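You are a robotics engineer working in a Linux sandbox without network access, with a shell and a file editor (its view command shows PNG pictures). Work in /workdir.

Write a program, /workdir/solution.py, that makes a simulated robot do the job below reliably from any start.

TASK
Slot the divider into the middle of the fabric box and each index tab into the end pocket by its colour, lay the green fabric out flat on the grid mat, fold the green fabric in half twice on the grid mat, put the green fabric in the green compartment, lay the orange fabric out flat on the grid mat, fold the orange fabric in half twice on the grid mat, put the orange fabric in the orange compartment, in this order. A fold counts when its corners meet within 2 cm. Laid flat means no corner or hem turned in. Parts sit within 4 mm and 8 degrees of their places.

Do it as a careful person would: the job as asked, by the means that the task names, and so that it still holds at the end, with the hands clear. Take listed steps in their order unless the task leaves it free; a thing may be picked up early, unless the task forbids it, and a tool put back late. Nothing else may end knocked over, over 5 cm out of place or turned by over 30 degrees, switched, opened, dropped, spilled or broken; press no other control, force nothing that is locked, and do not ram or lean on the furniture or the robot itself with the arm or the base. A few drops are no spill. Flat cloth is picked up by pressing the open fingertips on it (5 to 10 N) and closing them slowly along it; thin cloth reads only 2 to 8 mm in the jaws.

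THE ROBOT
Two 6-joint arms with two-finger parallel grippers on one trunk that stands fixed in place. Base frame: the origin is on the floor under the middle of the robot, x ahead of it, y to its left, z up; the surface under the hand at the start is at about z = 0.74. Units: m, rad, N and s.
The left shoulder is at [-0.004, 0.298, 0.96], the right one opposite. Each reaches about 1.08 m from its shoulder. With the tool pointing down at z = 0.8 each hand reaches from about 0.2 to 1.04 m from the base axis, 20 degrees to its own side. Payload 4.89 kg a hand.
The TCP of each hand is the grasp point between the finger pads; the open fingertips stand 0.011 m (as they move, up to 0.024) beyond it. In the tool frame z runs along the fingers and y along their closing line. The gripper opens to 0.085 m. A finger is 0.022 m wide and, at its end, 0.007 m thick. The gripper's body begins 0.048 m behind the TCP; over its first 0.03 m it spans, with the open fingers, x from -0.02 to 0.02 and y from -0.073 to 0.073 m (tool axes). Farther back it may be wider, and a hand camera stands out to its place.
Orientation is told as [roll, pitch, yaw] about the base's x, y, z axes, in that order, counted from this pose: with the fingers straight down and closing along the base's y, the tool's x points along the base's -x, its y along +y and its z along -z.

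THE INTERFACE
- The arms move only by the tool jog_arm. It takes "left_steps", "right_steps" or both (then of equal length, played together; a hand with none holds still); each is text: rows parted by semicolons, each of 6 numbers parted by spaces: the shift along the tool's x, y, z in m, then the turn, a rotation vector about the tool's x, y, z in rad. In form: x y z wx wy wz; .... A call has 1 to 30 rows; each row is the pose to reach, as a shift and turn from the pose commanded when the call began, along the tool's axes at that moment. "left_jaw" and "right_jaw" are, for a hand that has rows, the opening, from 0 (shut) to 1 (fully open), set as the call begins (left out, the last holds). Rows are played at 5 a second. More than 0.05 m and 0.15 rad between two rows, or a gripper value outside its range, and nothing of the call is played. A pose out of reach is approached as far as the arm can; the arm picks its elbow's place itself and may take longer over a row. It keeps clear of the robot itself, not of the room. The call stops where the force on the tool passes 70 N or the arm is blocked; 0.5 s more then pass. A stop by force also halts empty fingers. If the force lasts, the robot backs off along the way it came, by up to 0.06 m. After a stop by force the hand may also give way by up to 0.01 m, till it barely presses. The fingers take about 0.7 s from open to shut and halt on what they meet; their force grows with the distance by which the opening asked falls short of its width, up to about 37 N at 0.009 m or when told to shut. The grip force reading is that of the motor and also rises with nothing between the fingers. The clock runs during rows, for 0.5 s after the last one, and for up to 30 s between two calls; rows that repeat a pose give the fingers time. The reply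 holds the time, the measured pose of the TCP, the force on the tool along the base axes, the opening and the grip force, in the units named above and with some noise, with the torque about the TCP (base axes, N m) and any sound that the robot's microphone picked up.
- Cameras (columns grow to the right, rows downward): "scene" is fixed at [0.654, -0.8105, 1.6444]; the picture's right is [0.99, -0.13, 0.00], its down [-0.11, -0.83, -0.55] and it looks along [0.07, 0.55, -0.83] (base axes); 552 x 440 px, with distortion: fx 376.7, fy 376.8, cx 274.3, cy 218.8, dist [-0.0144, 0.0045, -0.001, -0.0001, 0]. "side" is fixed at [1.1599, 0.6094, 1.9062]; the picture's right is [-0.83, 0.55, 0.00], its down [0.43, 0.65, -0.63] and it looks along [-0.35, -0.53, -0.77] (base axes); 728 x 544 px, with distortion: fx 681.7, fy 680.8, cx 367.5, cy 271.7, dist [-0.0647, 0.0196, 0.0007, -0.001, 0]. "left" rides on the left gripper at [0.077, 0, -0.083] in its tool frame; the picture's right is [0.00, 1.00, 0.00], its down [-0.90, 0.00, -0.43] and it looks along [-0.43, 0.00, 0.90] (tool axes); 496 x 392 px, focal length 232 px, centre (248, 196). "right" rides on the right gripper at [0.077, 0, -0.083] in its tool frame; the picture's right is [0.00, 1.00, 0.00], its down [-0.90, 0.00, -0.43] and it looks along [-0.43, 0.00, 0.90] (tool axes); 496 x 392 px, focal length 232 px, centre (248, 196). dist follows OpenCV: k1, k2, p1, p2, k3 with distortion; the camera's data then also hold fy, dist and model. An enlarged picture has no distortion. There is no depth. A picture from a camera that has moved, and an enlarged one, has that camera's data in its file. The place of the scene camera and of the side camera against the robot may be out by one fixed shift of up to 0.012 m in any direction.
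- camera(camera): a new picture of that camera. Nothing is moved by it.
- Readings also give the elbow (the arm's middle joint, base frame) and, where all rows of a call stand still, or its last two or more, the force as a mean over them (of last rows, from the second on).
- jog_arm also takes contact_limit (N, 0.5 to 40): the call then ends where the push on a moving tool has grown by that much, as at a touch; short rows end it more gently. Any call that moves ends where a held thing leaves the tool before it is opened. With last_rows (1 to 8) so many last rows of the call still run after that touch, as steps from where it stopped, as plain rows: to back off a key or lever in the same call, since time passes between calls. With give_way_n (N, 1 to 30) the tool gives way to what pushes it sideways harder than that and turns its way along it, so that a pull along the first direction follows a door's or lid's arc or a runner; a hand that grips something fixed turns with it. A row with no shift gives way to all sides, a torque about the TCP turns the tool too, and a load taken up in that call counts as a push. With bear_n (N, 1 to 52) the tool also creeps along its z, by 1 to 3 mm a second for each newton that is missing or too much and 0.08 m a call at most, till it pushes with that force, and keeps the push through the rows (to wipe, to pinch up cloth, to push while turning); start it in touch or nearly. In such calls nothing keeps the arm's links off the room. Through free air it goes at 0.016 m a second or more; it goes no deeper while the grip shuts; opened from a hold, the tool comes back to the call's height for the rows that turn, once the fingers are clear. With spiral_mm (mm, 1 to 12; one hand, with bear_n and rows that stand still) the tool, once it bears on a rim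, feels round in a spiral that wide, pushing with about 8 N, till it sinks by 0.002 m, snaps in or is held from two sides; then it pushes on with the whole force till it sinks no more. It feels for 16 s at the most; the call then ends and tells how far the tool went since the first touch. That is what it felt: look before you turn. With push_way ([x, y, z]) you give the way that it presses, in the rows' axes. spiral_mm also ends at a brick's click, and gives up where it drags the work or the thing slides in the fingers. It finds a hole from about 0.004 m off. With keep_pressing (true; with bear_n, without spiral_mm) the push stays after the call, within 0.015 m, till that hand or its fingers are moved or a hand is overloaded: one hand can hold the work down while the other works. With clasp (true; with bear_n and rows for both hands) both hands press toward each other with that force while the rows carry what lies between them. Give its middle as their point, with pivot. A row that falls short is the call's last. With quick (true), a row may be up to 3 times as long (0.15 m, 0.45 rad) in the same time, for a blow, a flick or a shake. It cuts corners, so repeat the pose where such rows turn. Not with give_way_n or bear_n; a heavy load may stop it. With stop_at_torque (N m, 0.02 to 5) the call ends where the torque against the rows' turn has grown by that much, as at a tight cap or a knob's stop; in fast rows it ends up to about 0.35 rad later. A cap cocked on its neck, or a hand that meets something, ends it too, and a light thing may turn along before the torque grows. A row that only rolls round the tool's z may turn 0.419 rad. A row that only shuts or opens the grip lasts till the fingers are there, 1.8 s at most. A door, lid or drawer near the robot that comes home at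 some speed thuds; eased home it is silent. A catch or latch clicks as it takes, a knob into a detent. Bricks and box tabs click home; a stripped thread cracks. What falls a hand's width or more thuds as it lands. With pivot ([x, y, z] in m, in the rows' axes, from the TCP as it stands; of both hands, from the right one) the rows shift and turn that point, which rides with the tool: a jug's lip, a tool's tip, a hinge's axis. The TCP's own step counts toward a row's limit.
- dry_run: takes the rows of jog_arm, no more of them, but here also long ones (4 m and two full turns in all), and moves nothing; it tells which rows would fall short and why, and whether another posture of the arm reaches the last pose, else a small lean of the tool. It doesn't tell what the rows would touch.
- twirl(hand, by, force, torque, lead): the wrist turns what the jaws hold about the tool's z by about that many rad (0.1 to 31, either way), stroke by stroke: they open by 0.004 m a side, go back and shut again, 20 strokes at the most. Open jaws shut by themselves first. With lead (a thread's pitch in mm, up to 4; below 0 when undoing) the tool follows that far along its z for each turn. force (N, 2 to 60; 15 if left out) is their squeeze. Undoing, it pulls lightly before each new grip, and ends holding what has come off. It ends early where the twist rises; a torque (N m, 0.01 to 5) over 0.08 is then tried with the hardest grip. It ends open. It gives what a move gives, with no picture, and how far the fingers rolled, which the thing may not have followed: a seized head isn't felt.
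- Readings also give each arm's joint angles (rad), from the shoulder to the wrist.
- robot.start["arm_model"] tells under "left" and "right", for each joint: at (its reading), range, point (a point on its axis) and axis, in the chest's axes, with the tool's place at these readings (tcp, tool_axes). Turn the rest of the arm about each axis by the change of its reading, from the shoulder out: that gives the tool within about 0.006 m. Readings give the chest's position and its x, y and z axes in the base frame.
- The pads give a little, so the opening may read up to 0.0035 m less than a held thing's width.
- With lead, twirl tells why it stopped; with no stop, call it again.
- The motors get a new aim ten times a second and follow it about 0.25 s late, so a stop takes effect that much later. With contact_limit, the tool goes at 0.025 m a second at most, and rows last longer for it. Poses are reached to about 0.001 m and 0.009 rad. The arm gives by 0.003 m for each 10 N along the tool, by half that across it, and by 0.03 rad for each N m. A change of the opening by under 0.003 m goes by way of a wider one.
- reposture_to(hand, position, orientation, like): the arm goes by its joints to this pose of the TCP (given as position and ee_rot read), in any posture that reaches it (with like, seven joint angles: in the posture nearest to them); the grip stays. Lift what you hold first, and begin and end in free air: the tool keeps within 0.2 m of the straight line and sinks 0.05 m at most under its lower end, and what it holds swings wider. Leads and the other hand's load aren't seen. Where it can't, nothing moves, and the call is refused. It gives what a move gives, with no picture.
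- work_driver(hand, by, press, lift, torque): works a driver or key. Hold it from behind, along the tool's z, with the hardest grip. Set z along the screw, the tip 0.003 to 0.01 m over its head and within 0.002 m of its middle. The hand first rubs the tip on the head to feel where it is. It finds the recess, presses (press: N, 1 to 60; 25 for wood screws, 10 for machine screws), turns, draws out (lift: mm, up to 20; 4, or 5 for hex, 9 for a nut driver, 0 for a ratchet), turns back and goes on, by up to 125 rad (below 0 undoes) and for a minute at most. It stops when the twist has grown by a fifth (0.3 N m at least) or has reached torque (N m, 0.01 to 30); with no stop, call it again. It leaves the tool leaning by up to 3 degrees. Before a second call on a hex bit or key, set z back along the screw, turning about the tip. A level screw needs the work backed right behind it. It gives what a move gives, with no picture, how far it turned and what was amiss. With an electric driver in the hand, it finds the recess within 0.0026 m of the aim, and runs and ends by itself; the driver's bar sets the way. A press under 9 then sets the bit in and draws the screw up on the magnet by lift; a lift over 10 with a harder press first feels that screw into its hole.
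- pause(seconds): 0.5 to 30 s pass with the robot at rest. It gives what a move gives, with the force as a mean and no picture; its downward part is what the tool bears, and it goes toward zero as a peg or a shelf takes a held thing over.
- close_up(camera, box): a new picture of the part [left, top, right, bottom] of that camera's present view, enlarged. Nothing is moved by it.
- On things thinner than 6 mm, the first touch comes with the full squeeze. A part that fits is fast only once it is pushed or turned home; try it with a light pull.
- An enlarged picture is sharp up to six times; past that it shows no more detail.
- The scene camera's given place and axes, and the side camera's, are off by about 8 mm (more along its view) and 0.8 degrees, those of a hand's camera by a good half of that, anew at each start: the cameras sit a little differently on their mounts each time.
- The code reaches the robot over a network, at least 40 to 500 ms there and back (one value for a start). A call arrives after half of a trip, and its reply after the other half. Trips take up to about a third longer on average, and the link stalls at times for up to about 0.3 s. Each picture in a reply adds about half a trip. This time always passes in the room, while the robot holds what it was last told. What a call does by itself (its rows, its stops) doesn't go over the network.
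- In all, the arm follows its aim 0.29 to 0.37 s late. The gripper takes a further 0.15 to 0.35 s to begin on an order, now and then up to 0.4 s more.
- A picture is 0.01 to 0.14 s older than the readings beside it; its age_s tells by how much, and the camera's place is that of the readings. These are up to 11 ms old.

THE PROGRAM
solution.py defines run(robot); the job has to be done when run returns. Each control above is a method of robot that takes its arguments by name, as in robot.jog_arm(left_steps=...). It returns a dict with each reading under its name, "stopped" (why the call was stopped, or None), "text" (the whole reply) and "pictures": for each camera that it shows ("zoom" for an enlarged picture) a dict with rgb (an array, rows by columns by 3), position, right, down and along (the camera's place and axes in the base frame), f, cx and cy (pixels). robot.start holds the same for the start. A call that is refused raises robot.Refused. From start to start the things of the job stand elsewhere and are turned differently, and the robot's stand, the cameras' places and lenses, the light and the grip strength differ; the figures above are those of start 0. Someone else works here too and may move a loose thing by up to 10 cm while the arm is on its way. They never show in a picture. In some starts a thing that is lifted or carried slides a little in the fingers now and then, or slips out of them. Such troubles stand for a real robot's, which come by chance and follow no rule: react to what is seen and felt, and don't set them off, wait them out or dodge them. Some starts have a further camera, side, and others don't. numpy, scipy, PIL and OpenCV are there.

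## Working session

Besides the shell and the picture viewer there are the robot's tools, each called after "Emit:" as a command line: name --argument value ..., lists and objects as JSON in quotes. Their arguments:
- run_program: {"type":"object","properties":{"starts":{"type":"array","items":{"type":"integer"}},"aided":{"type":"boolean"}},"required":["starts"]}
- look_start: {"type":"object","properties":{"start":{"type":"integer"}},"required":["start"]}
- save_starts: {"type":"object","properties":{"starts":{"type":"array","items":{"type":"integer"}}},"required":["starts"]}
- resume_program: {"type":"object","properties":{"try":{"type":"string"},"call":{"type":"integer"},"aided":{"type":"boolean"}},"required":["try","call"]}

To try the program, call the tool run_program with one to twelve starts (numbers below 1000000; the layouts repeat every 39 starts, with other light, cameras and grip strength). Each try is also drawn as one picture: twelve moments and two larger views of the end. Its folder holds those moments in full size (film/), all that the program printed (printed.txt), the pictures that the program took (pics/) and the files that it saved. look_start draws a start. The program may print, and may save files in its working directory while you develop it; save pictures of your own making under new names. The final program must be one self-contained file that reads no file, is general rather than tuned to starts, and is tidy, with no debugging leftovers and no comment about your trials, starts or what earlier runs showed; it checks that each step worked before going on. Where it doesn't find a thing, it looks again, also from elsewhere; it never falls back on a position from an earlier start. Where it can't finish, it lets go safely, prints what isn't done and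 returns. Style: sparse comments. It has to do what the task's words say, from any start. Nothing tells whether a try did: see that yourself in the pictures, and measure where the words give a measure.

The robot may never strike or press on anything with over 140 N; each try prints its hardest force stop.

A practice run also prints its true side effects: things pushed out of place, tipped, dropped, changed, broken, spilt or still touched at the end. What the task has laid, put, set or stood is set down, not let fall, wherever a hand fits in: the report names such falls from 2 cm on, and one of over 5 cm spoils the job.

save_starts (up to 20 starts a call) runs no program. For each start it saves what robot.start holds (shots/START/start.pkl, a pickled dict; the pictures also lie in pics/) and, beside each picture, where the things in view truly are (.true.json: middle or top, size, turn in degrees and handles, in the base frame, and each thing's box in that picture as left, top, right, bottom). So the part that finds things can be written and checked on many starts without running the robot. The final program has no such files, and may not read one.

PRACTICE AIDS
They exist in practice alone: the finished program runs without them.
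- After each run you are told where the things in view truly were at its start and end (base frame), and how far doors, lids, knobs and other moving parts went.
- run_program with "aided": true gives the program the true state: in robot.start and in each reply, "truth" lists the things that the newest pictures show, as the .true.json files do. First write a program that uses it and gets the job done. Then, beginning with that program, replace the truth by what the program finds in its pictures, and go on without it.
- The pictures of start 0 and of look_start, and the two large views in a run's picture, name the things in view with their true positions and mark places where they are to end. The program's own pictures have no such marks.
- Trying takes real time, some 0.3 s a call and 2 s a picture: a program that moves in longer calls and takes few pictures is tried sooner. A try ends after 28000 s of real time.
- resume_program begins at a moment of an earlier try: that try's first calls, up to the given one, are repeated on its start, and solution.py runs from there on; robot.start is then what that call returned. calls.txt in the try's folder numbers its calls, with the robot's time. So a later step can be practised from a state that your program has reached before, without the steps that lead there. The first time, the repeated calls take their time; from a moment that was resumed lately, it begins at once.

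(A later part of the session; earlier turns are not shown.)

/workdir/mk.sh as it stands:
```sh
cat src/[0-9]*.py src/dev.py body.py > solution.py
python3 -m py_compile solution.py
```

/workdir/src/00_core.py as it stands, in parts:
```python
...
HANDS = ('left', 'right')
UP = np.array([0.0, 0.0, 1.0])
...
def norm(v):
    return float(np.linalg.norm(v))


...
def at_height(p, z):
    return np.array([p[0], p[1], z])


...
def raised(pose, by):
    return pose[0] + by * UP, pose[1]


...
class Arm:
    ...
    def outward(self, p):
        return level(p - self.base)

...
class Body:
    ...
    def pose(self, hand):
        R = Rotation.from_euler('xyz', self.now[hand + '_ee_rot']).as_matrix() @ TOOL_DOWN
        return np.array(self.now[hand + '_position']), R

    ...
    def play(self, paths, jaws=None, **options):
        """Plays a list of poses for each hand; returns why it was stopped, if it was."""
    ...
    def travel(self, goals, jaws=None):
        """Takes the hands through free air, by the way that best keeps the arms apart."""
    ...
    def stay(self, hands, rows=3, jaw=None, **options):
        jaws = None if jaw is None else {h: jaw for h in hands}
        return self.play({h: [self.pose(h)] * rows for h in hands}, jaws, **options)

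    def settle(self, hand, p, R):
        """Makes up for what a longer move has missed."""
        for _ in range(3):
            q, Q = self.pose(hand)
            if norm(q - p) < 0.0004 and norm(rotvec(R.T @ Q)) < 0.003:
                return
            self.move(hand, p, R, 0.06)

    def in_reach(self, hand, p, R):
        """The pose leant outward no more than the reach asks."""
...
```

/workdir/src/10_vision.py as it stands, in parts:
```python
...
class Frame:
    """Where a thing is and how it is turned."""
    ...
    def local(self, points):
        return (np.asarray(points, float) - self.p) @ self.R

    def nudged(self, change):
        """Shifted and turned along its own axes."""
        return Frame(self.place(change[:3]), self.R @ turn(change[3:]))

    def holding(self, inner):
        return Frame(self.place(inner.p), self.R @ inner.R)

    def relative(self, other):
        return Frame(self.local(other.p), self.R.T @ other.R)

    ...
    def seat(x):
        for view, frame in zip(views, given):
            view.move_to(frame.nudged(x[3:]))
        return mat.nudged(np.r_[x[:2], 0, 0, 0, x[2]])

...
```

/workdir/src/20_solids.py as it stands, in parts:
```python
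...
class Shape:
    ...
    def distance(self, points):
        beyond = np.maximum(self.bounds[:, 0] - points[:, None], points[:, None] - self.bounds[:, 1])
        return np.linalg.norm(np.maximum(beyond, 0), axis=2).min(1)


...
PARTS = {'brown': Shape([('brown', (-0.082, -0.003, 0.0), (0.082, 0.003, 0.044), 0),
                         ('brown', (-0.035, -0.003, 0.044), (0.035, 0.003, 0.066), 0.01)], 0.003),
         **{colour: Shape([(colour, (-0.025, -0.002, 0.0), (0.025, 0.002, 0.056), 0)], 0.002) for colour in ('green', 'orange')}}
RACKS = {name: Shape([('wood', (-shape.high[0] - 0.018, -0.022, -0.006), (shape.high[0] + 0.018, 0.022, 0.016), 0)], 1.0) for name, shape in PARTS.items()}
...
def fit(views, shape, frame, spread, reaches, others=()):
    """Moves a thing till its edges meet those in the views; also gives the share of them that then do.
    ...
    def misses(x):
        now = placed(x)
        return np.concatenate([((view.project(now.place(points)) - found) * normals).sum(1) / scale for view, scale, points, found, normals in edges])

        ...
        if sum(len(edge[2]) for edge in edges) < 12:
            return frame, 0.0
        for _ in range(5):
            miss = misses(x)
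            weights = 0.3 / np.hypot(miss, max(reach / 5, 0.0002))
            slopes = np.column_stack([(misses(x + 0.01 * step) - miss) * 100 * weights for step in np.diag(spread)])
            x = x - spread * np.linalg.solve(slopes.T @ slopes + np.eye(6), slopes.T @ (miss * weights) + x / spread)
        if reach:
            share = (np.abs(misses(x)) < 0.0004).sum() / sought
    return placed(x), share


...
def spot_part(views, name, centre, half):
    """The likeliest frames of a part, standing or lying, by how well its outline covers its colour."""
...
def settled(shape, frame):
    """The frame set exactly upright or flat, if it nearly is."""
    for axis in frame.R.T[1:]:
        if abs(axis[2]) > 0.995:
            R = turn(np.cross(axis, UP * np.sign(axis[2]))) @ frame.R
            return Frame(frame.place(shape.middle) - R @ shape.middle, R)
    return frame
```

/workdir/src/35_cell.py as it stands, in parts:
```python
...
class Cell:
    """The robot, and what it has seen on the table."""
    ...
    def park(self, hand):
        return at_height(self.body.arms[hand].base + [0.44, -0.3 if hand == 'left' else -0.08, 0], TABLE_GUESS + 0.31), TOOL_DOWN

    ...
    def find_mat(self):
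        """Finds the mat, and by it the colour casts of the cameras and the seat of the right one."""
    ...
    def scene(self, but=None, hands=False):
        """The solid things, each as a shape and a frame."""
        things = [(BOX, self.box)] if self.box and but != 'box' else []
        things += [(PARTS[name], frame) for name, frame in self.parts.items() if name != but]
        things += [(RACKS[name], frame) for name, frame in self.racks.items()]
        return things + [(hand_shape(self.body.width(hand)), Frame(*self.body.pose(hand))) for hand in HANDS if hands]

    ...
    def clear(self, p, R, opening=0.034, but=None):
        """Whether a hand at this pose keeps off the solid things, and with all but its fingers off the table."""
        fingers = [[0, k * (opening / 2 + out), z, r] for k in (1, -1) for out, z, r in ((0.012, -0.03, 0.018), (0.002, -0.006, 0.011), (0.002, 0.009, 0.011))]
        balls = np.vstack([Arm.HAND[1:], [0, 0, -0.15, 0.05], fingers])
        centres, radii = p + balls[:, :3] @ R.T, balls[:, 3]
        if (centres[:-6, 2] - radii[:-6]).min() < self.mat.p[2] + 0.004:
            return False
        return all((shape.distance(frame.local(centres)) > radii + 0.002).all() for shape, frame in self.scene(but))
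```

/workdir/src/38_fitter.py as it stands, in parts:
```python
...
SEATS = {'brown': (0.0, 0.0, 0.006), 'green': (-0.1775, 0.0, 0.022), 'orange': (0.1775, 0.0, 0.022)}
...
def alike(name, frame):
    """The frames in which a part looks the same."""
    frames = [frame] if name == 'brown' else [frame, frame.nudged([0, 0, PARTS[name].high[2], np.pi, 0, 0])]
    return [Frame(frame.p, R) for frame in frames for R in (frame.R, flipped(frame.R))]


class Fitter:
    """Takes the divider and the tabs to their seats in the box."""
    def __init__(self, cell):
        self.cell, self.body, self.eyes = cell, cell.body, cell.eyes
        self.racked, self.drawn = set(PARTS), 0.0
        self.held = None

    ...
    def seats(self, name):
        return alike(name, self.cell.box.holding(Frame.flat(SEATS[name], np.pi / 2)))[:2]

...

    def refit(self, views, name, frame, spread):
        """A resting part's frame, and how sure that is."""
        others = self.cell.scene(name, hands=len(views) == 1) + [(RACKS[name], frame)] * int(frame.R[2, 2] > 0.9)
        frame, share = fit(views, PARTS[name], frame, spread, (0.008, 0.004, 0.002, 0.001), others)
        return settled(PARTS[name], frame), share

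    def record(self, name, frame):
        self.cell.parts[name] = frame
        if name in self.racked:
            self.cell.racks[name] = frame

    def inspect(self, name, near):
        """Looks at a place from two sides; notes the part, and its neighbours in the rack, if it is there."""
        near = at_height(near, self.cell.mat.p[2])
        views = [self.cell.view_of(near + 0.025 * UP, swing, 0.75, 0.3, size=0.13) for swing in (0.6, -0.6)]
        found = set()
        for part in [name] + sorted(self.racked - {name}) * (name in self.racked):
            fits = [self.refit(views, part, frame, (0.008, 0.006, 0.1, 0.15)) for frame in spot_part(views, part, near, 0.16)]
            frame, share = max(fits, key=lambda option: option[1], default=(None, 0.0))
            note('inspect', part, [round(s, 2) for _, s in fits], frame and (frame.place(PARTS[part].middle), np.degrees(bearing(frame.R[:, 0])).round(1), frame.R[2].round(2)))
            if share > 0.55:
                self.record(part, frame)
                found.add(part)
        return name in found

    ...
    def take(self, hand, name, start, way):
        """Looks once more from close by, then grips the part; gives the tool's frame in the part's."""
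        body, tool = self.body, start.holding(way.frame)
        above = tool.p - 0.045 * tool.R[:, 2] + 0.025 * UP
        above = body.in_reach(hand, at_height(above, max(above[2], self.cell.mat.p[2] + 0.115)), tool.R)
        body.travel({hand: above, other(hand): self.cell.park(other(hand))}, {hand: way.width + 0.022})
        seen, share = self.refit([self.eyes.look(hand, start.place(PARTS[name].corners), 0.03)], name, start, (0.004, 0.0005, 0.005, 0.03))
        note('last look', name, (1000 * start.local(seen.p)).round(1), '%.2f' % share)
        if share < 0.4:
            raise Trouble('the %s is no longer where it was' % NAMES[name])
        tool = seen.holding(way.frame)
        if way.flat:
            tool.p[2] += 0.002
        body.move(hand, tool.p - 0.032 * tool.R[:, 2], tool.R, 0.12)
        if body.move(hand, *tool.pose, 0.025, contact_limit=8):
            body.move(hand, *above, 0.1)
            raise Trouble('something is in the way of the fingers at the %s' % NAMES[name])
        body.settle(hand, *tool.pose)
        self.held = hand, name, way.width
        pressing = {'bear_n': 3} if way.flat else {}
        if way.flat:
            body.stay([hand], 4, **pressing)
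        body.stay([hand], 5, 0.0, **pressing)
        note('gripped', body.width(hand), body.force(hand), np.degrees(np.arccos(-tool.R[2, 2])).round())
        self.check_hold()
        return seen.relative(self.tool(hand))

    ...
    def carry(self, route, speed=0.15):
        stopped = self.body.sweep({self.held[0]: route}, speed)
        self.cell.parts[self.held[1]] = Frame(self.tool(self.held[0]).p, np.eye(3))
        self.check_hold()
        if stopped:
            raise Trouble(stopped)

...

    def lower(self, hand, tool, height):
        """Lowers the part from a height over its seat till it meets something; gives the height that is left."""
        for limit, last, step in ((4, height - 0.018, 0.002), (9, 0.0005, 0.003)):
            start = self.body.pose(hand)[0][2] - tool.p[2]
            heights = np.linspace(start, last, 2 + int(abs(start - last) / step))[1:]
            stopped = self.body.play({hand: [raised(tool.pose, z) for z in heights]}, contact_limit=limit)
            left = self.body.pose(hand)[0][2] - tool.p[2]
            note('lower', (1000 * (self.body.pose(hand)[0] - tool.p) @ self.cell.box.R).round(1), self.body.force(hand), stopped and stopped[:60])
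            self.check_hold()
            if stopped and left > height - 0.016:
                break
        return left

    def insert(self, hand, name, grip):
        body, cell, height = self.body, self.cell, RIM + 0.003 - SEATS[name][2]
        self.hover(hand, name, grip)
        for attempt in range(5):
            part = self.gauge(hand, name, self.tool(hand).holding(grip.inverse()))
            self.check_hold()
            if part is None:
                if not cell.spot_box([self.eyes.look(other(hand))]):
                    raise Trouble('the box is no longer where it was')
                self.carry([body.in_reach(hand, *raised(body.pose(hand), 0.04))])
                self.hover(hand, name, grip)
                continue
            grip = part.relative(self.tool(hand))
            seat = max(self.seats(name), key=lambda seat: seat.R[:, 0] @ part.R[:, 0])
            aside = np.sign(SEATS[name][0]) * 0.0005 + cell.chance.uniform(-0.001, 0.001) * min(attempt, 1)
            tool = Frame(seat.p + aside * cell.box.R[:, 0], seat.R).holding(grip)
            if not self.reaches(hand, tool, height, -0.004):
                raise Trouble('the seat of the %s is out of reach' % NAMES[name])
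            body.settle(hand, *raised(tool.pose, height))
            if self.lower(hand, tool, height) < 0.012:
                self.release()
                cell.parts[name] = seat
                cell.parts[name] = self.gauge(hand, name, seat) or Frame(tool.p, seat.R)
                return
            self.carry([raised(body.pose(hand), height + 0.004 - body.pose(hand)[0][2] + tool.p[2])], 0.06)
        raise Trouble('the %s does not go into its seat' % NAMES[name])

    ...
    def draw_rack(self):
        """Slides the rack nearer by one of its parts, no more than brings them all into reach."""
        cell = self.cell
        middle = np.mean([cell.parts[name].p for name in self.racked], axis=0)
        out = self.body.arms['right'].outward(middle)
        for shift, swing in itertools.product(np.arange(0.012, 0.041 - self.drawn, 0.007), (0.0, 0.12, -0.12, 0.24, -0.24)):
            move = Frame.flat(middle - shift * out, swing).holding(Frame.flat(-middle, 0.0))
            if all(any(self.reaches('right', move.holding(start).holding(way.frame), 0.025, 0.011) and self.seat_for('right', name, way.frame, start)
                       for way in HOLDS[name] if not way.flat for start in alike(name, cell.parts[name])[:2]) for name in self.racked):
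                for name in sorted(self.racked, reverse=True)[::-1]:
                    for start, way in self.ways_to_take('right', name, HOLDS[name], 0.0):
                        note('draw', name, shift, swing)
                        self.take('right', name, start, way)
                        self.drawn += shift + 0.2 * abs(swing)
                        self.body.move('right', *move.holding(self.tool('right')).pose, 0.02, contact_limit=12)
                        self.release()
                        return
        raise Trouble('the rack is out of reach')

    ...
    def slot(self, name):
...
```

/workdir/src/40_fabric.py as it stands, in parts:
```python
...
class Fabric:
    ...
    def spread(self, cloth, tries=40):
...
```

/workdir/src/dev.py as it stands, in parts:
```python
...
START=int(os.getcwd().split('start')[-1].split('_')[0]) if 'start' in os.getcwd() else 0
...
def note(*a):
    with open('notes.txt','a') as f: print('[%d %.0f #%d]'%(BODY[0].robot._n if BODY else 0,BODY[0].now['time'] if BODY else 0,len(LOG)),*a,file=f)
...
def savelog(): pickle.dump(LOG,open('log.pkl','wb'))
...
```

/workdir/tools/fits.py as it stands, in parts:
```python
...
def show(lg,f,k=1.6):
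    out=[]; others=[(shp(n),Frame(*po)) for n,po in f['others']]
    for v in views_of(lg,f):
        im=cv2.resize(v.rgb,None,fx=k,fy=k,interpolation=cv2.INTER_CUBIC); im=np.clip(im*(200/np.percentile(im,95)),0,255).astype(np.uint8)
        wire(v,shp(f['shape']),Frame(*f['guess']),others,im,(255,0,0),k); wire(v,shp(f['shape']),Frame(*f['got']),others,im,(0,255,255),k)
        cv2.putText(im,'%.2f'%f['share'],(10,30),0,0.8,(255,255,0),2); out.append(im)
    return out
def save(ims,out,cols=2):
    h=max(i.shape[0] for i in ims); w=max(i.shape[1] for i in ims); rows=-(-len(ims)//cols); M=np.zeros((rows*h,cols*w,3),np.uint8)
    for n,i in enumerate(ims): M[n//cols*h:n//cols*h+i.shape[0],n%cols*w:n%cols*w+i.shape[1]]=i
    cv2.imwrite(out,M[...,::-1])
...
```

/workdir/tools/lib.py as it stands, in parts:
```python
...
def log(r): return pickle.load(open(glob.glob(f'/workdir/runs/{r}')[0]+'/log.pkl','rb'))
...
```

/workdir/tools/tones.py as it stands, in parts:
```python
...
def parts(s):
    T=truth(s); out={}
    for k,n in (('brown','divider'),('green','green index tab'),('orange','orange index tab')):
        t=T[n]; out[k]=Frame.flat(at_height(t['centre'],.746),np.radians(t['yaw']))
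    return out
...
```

View /workdir/view/a.png

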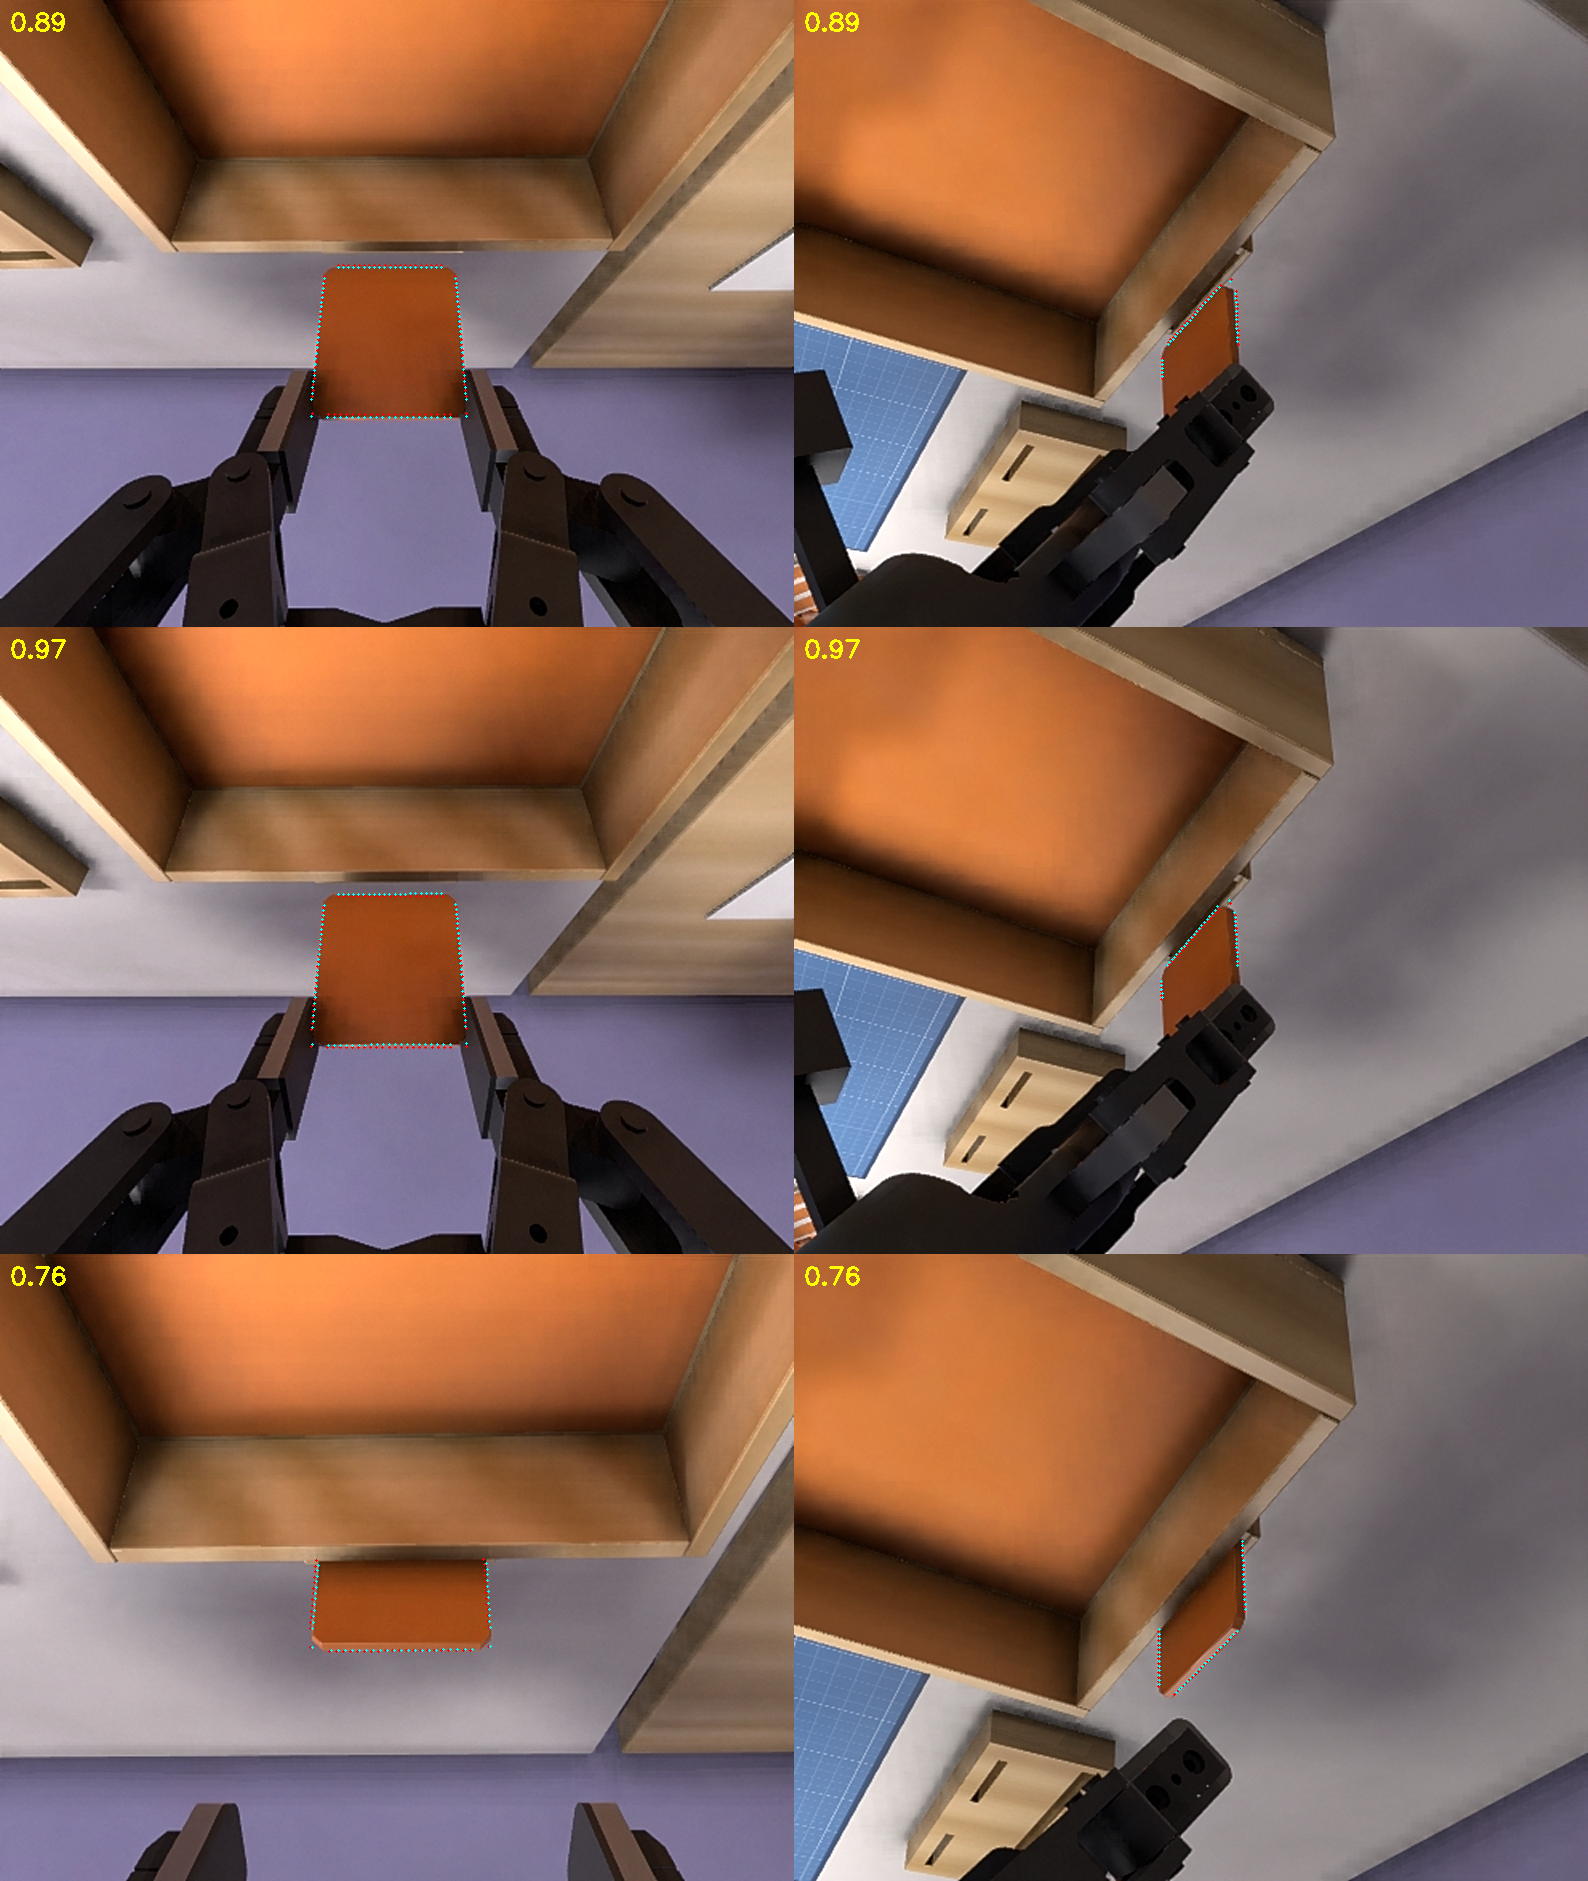

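```bash
cd /workdir && grep -n "last look\|TROUB" runs/021_start*/notes.txt | cut -c1-120; cd tools; python3 - <<'EOF'
from fits import *
lg=log('021_start2'); ims=show(lg,lg[14]['fits'][0],1.2)
lg=log('021_start25'); ims+=show(lg,lg[12]['fits'][0],1.2)
lg=log('021_start13'); ims+=show(lg,lg[11]['fits'][3],1.2)
save(ims,'../view/a.png')
EOF
```

```text
runs/021_start0/notes.txt:8:[24 55 #10] last look brown [ 0.1  0.2 -0. ] 0.57
runs/021_start0/notes.txt:18:[43 86 #14] TROUBLE the divider is not where it was expected
runs/021_start0/notes.txt:21:[58 123 #19] last look brown [-0.1  0.   0. ] 0.92
runs/021_start1/notes.txt:8:[24 45 #10] last look brown [-5.1  0.2 -0. ] 0.93
runs/021_start1/notes.txt:19:[47 79 #15] last look green [ 0.9 -0.6  0.2] 1.00
runs/021_start1/notes.txt:30:[70 116 #20] last look orange [ 0.8 -0.1  0.4] 0.93
runs/021_start13/notes.txt:9:[24 51 #10] last look green [-0.6  0.1  0.2] 0.98
runs/021_start13/notes.txt:14:[37 73 #12] TROUBLE the rack is out of reach
runs/021_start13/notes.txt:19:[47 102 #17] last look brown [ 1.3 -0.7 -0. ] 0.75
runs/021_start13/notes.txt:25:[59 121 #19] TROUBLE the divider is not where it was expected
runs/021_start13/notes.txt:28:[74 155 #24] last look brown [ 1.5 -0.6  0. ] 0.94
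runs/021_start2/notes.txt:8:[24 48 #10] last look brown [ 0.2 -5.2  0. ] 0.57
runs/021_start2/notes.txt:19:[47 83 #15] last look green [-3.4 -1.3  0. ] 0.17
runs/021_start2/notes.txt:20:[47 83 #15] TROUBLE the green index tab is no longer where it was
runs/021_start2/notes.txt:24:[57 105 #20] last look green [1.5 1.4 0.2] 1.00
runs/021_start2/notes.txt:35:[80 144 #25] last look orange [ 2.2 -0.9  0.4] 0.92
runs/021_start25/notes.txt:9:[24 51 #10] last look green [-0.8  1.   0.2] 1.00
runs/021_start25/notes.txt:14:[39 75 #13] last look brown [-1.5 -0.1  0. ] 0.54
runs/021_start3/notes.txt:8:[24 48 #10] last look brown [ 0.3 -0.6 -0. ] 0.84
runs/021_start3/notes.txt:23:[54 89 #17] last look green [ 1.3 -0.   0.2] 1.00
runs/021_start3/notes.txt:42:[91 143 #26] last look orange [1.  0.4 0.4] 0.93
runs/021_start31/notes.txt:8:[24 48 #10] last look brown [-0.8  0.5 -0. ] 0.78
runs/021_start8/notes.txt:9:[24 49 #10] last look green [-0.4  0.1  0.2] 1.00
runs/021_start8/notes.txt:14:[39 80 #13] last look brown [-1.4 -0.4 -0. ] 0.76
runs/021_start8/notes.txt:25:[62 121 #18] last look green [-0.8  1.5  0.3] 1.00
runs/021_start8/notes.txt:36:[85 161 #23] last look orange [0.3 1.1 0.5] 0.93
```

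View /workdir/view/a.png

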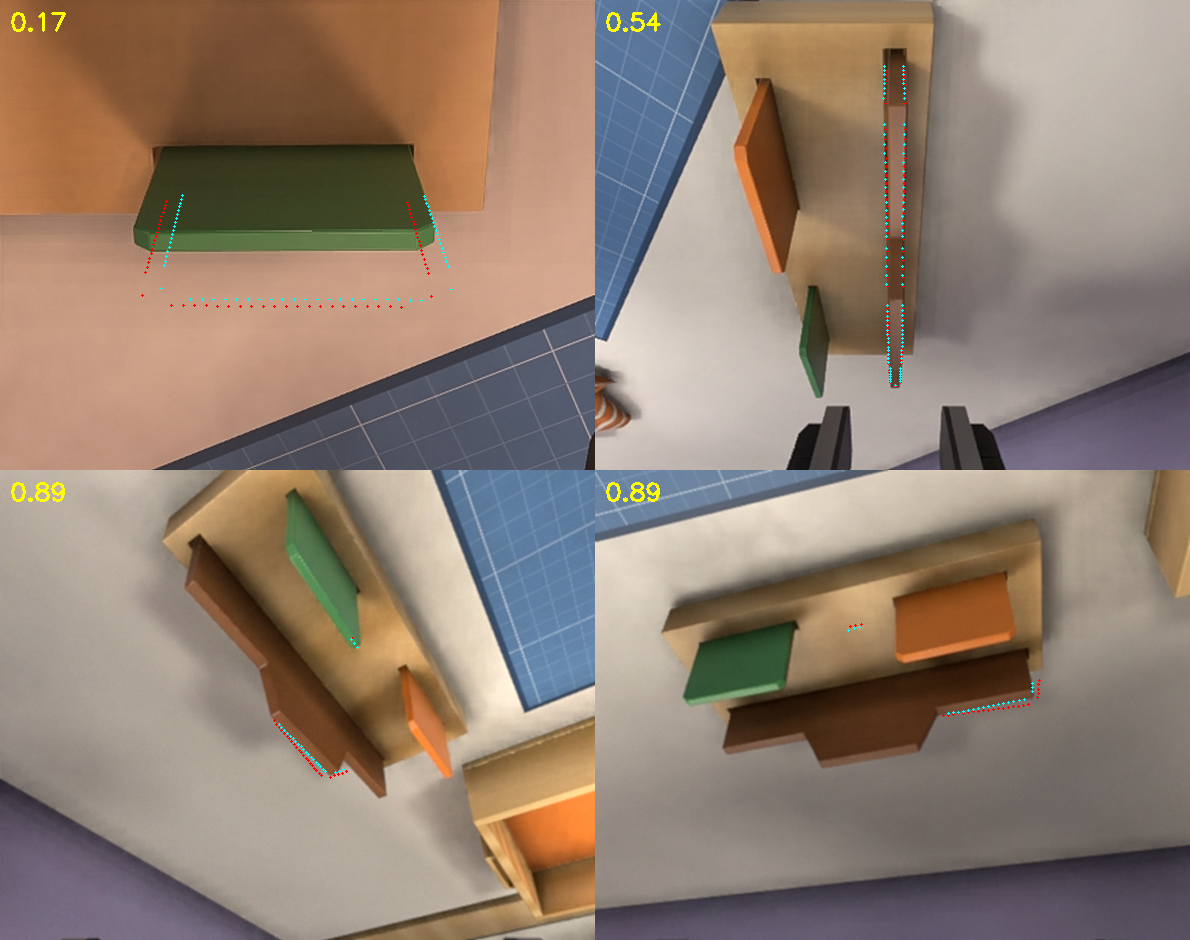

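```bash
cd /workdir && python3 - <<'EOF'
def sub(p,a,b):
    s=open(p).read(); assert s.count(a)==1,(p,a,s.count(a)); open(p,'w').write(s.replace(a,b))
sub('src/20_solids.py',"share = (np.abs(misses(x)) < 0.0004).sum() / sought","share = (np.abs(misses(x)) < 0.0004).sum() / max(sought, 45 * len(views))")
sub('src/35_cell.py',"""        things += [(RACKS[name], frame) for name, frame in self.racks.items()]
""","")
sub('src/35_cell.py',"""        return all((shape.distance(frame.local(centres)) > radii + 0.002).all() for shape, frame in self.scene(but))""",
"""        things = self.scene(but) + [(RACKS[name], frame) for name, frame in self.racks.items()]
        return all((shape.distance(frame.local(centres)) > radii + 0.002).all() for shape, frame in things)""")
F='src/38_fitter.py'
sub(F,"self.racked, self.drawn = set(PARTS), 0.0","self.racked, self.drawn = set(PARTS), np.zeros(2)")
sub(F,'''    def refit(self, views, name, frame, spread):
        """A resting part's frame, and how sure that is."""
        others = self.cell.scene(name, hands=len(views) == 1) + [(RACKS[name], frame)] * int(frame.R[2, 2] > 0.9)
        frame, share = fit(views, PARTS[name], frame, spread, (0.008, 0.004, 0.002, 0.001), others)
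        return settled(PARTS[name], frame), share

    def record(self, name, frame):
        self.cell.parts[name] = frame
        if name in self.racked:
            self.cell.racks[name] = frame
''','''    def refit(self, views, name, frame, spread):
        """A resting part's frame, and how sure that is."""
        others = self.cell.scene(name, hands=len(views) == 1) + [(RACKS[name], frame)] * int(name in self.racked and frame.R[2, 2] > 0.9)
        frame, share = fit(views, PARTS[name], frame, spread, np.geomspace(max(spread[0], 0.003), 0.001, 4), others)
        return settled(PARTS[name], frame), share

    def record(self, name, frame):
        """Notes where a part is; while it is in the rack, the rack's empty slots move along."""
        racks = self.cell.racks
        self.cell.parts[name] = frame
        if name in self.racked:
            if name in racks and name == min(self.racked):
                frame = max(alike(name, frame)[:2], key=lambda frame: frame.R[:, 0] @ racks[name].R[:, 0])
                racks.update({slot: frame.holding(racks[name].relative(racks[slot])) for slot in set(racks) - self.racked})
            racks[name] = frame
''')
sub(F,"""            fits = [self.refit(views, part, frame, (0.008, 0.006, 0.1, 0.15)) for frame in spot_part(views, part, near, 0.16)]
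""","""            guesses = spot_part(views, part, near, 0.16) + [seat for seat in self.seats(part)[:1] if norm(seat.p - near) < 0.1]
            fits = [self.refit(views, part, frame, (0.008, 0.006, 0.1, 0.15)) for frame in guesses]
""")
sub(F,"name, start, (0.004, 0.0005, 0.005, 0.03))","name, start, (0.0015, 0.0005, 0.005, 0.02))")
sub(F,'''    def lower(self, hand, tool, height):
        """Lowers the part from a height over its seat till it meets something; gives the height that is left."""
        for limit, last, step in ((4, height - 0.018, 0.002), (9, 0.0005, 0.003)):
            start = self.body.pose(hand)[0][2] - tool.p[2]
            heights = np.linspace(start, last, 2 + int(abs(start - last) / step))[1:]
            stopped = self.body.play({hand: [raised(tool.pose, z) for z in heights]}, contact_limit=limit)
''','''    def lower(self, hand, tool, height, outward):
        """Lowers the part from a height over its seat till it meets something; gives the height that is left.

        A tab passes outside the wall's top, then follows the wall into its pocket."""
        mouth = [(0.002, 0.002), (0.002, 0.004), (0.002, 0.006), (0.0005, 0.007), (-0.001, 0.008)] + [(-0.001, z) for z in np.arange(0.01, 0.0181, 0.002)]
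        self.body.settle(hand, tool.p + 0.002 * outward + height * UP, tool.R)
        for limit, way in ((4, mouth), (9, [(0.0, z) for z in np.linspace(0.02, height - 0.0005, int(height / 0.003) - 5)])):
            stopped = self.body.play({hand: [(tool.p + aside * outward + (height - z) * UP, tool.R) for aside, z in way]}, contact_limit=limit)
''')
sub(F,"""            aside = np.sign(SEATS[name][0]) * 0.0005 + cell.chance.uniform(-0.001, 0.001) * min(attempt, 1)
            tool = Frame(seat.p + aside * cell.box.R[:, 0], seat.R).holding(grip)
""","""            tool = seat.nudged(np.r_[cell.chance.uniform(-0.001, 0.001, 2) * (attempt > 1), 0, 0, 0, 0]).holding(grip)
""")
sub(F,"""            body.settle(hand, *raised(tool.pose, height))
            if self.lower(hand, tool, height) < 0.012:""","""            if self.lower(hand, tool, height, np.sign(SEATS[name][0]) * cell.box.R[:, 0]) < 0.012:""")
sub(F,"""        middle = np.mean([cell.parts[name].p for name in self.racked], axis=0)
        out = self.body.arms['right'].outward(middle)
        for shift, swing in itertools.product(np.arange(0.012, 0.041 - self.drawn, 0.007), (0.0, 0.12, -0.12, 0.24, -0.24)):
""","""        middle = np.mean([frame.p for frame in cell.racks.values()], axis=0)
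        out = self.body.arms['right'].outward(middle)
        moves = itertools.product(np.arange(0.008, 0.038 - self.drawn[0], 0.005), np.arange(-0.36, 0.37, 0.06))
        for shift, swing in sorted((move for move in moves if abs(move[1] + self.drawn[1]) < 0.37), key=lambda move: np.hypot(move[0], 0.1 * move[1])):
""")
sub(F,"for name in sorted(self.racked, reverse=True)[::-1]:","for name in sorted(self.racked):")
sub(F,"self.drawn += shift + 0.2 * abs(swing)","self.drawn += shift, swing")
sub(F,"np.degrees(np.arccos(-tool.R[2, 2])).round())","np.degrees(np.arccos(min(-tool.R[2, 2], 1))).round())")
EOF
cat > body.py <<'EOF'

DROP={4:('brown',0.3),5:('brown',0.6),6:('green',0.4),7:('orange',0.4),9:('green',0.8),10:('brown',0.1)}.get(START)
_hover=Fitter.hover
def hover(self,hand,name,grip):
    global DROP
    if DROP and DROP[0]==name:
        s=DROP[1]; DROP=None; p,R=self.body.pose(hand); q=at_height(self.seats(name)[0].p,p[2])
        self.body.move(hand,*self.body.in_reach(hand,p+s*(q-p),R)); self.body.stay([hand],5,0.07); self.body.stay([hand],5,0.0); note('DROPPED',name)
        self.carry([self.body.pose(hand)])
    return _hover(self,hand,name,grip)
Fitter.hover=hover

def run(robot):
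    try:
        cell = Cell(robot)
        cell.find_mat()
        f = Fitter(cell)
        for name in ('brown', 'green', 'orange'):
            note('=== slot', name)
            f.slot(name)
        cell.body.travel({h: cell.park(h) for h in HANDS})
        note('DONE')
    except Exception:
        note(traceback.format_exc())
    savelog()
EOF
sh mk.sh
```

```text
(no output)
```

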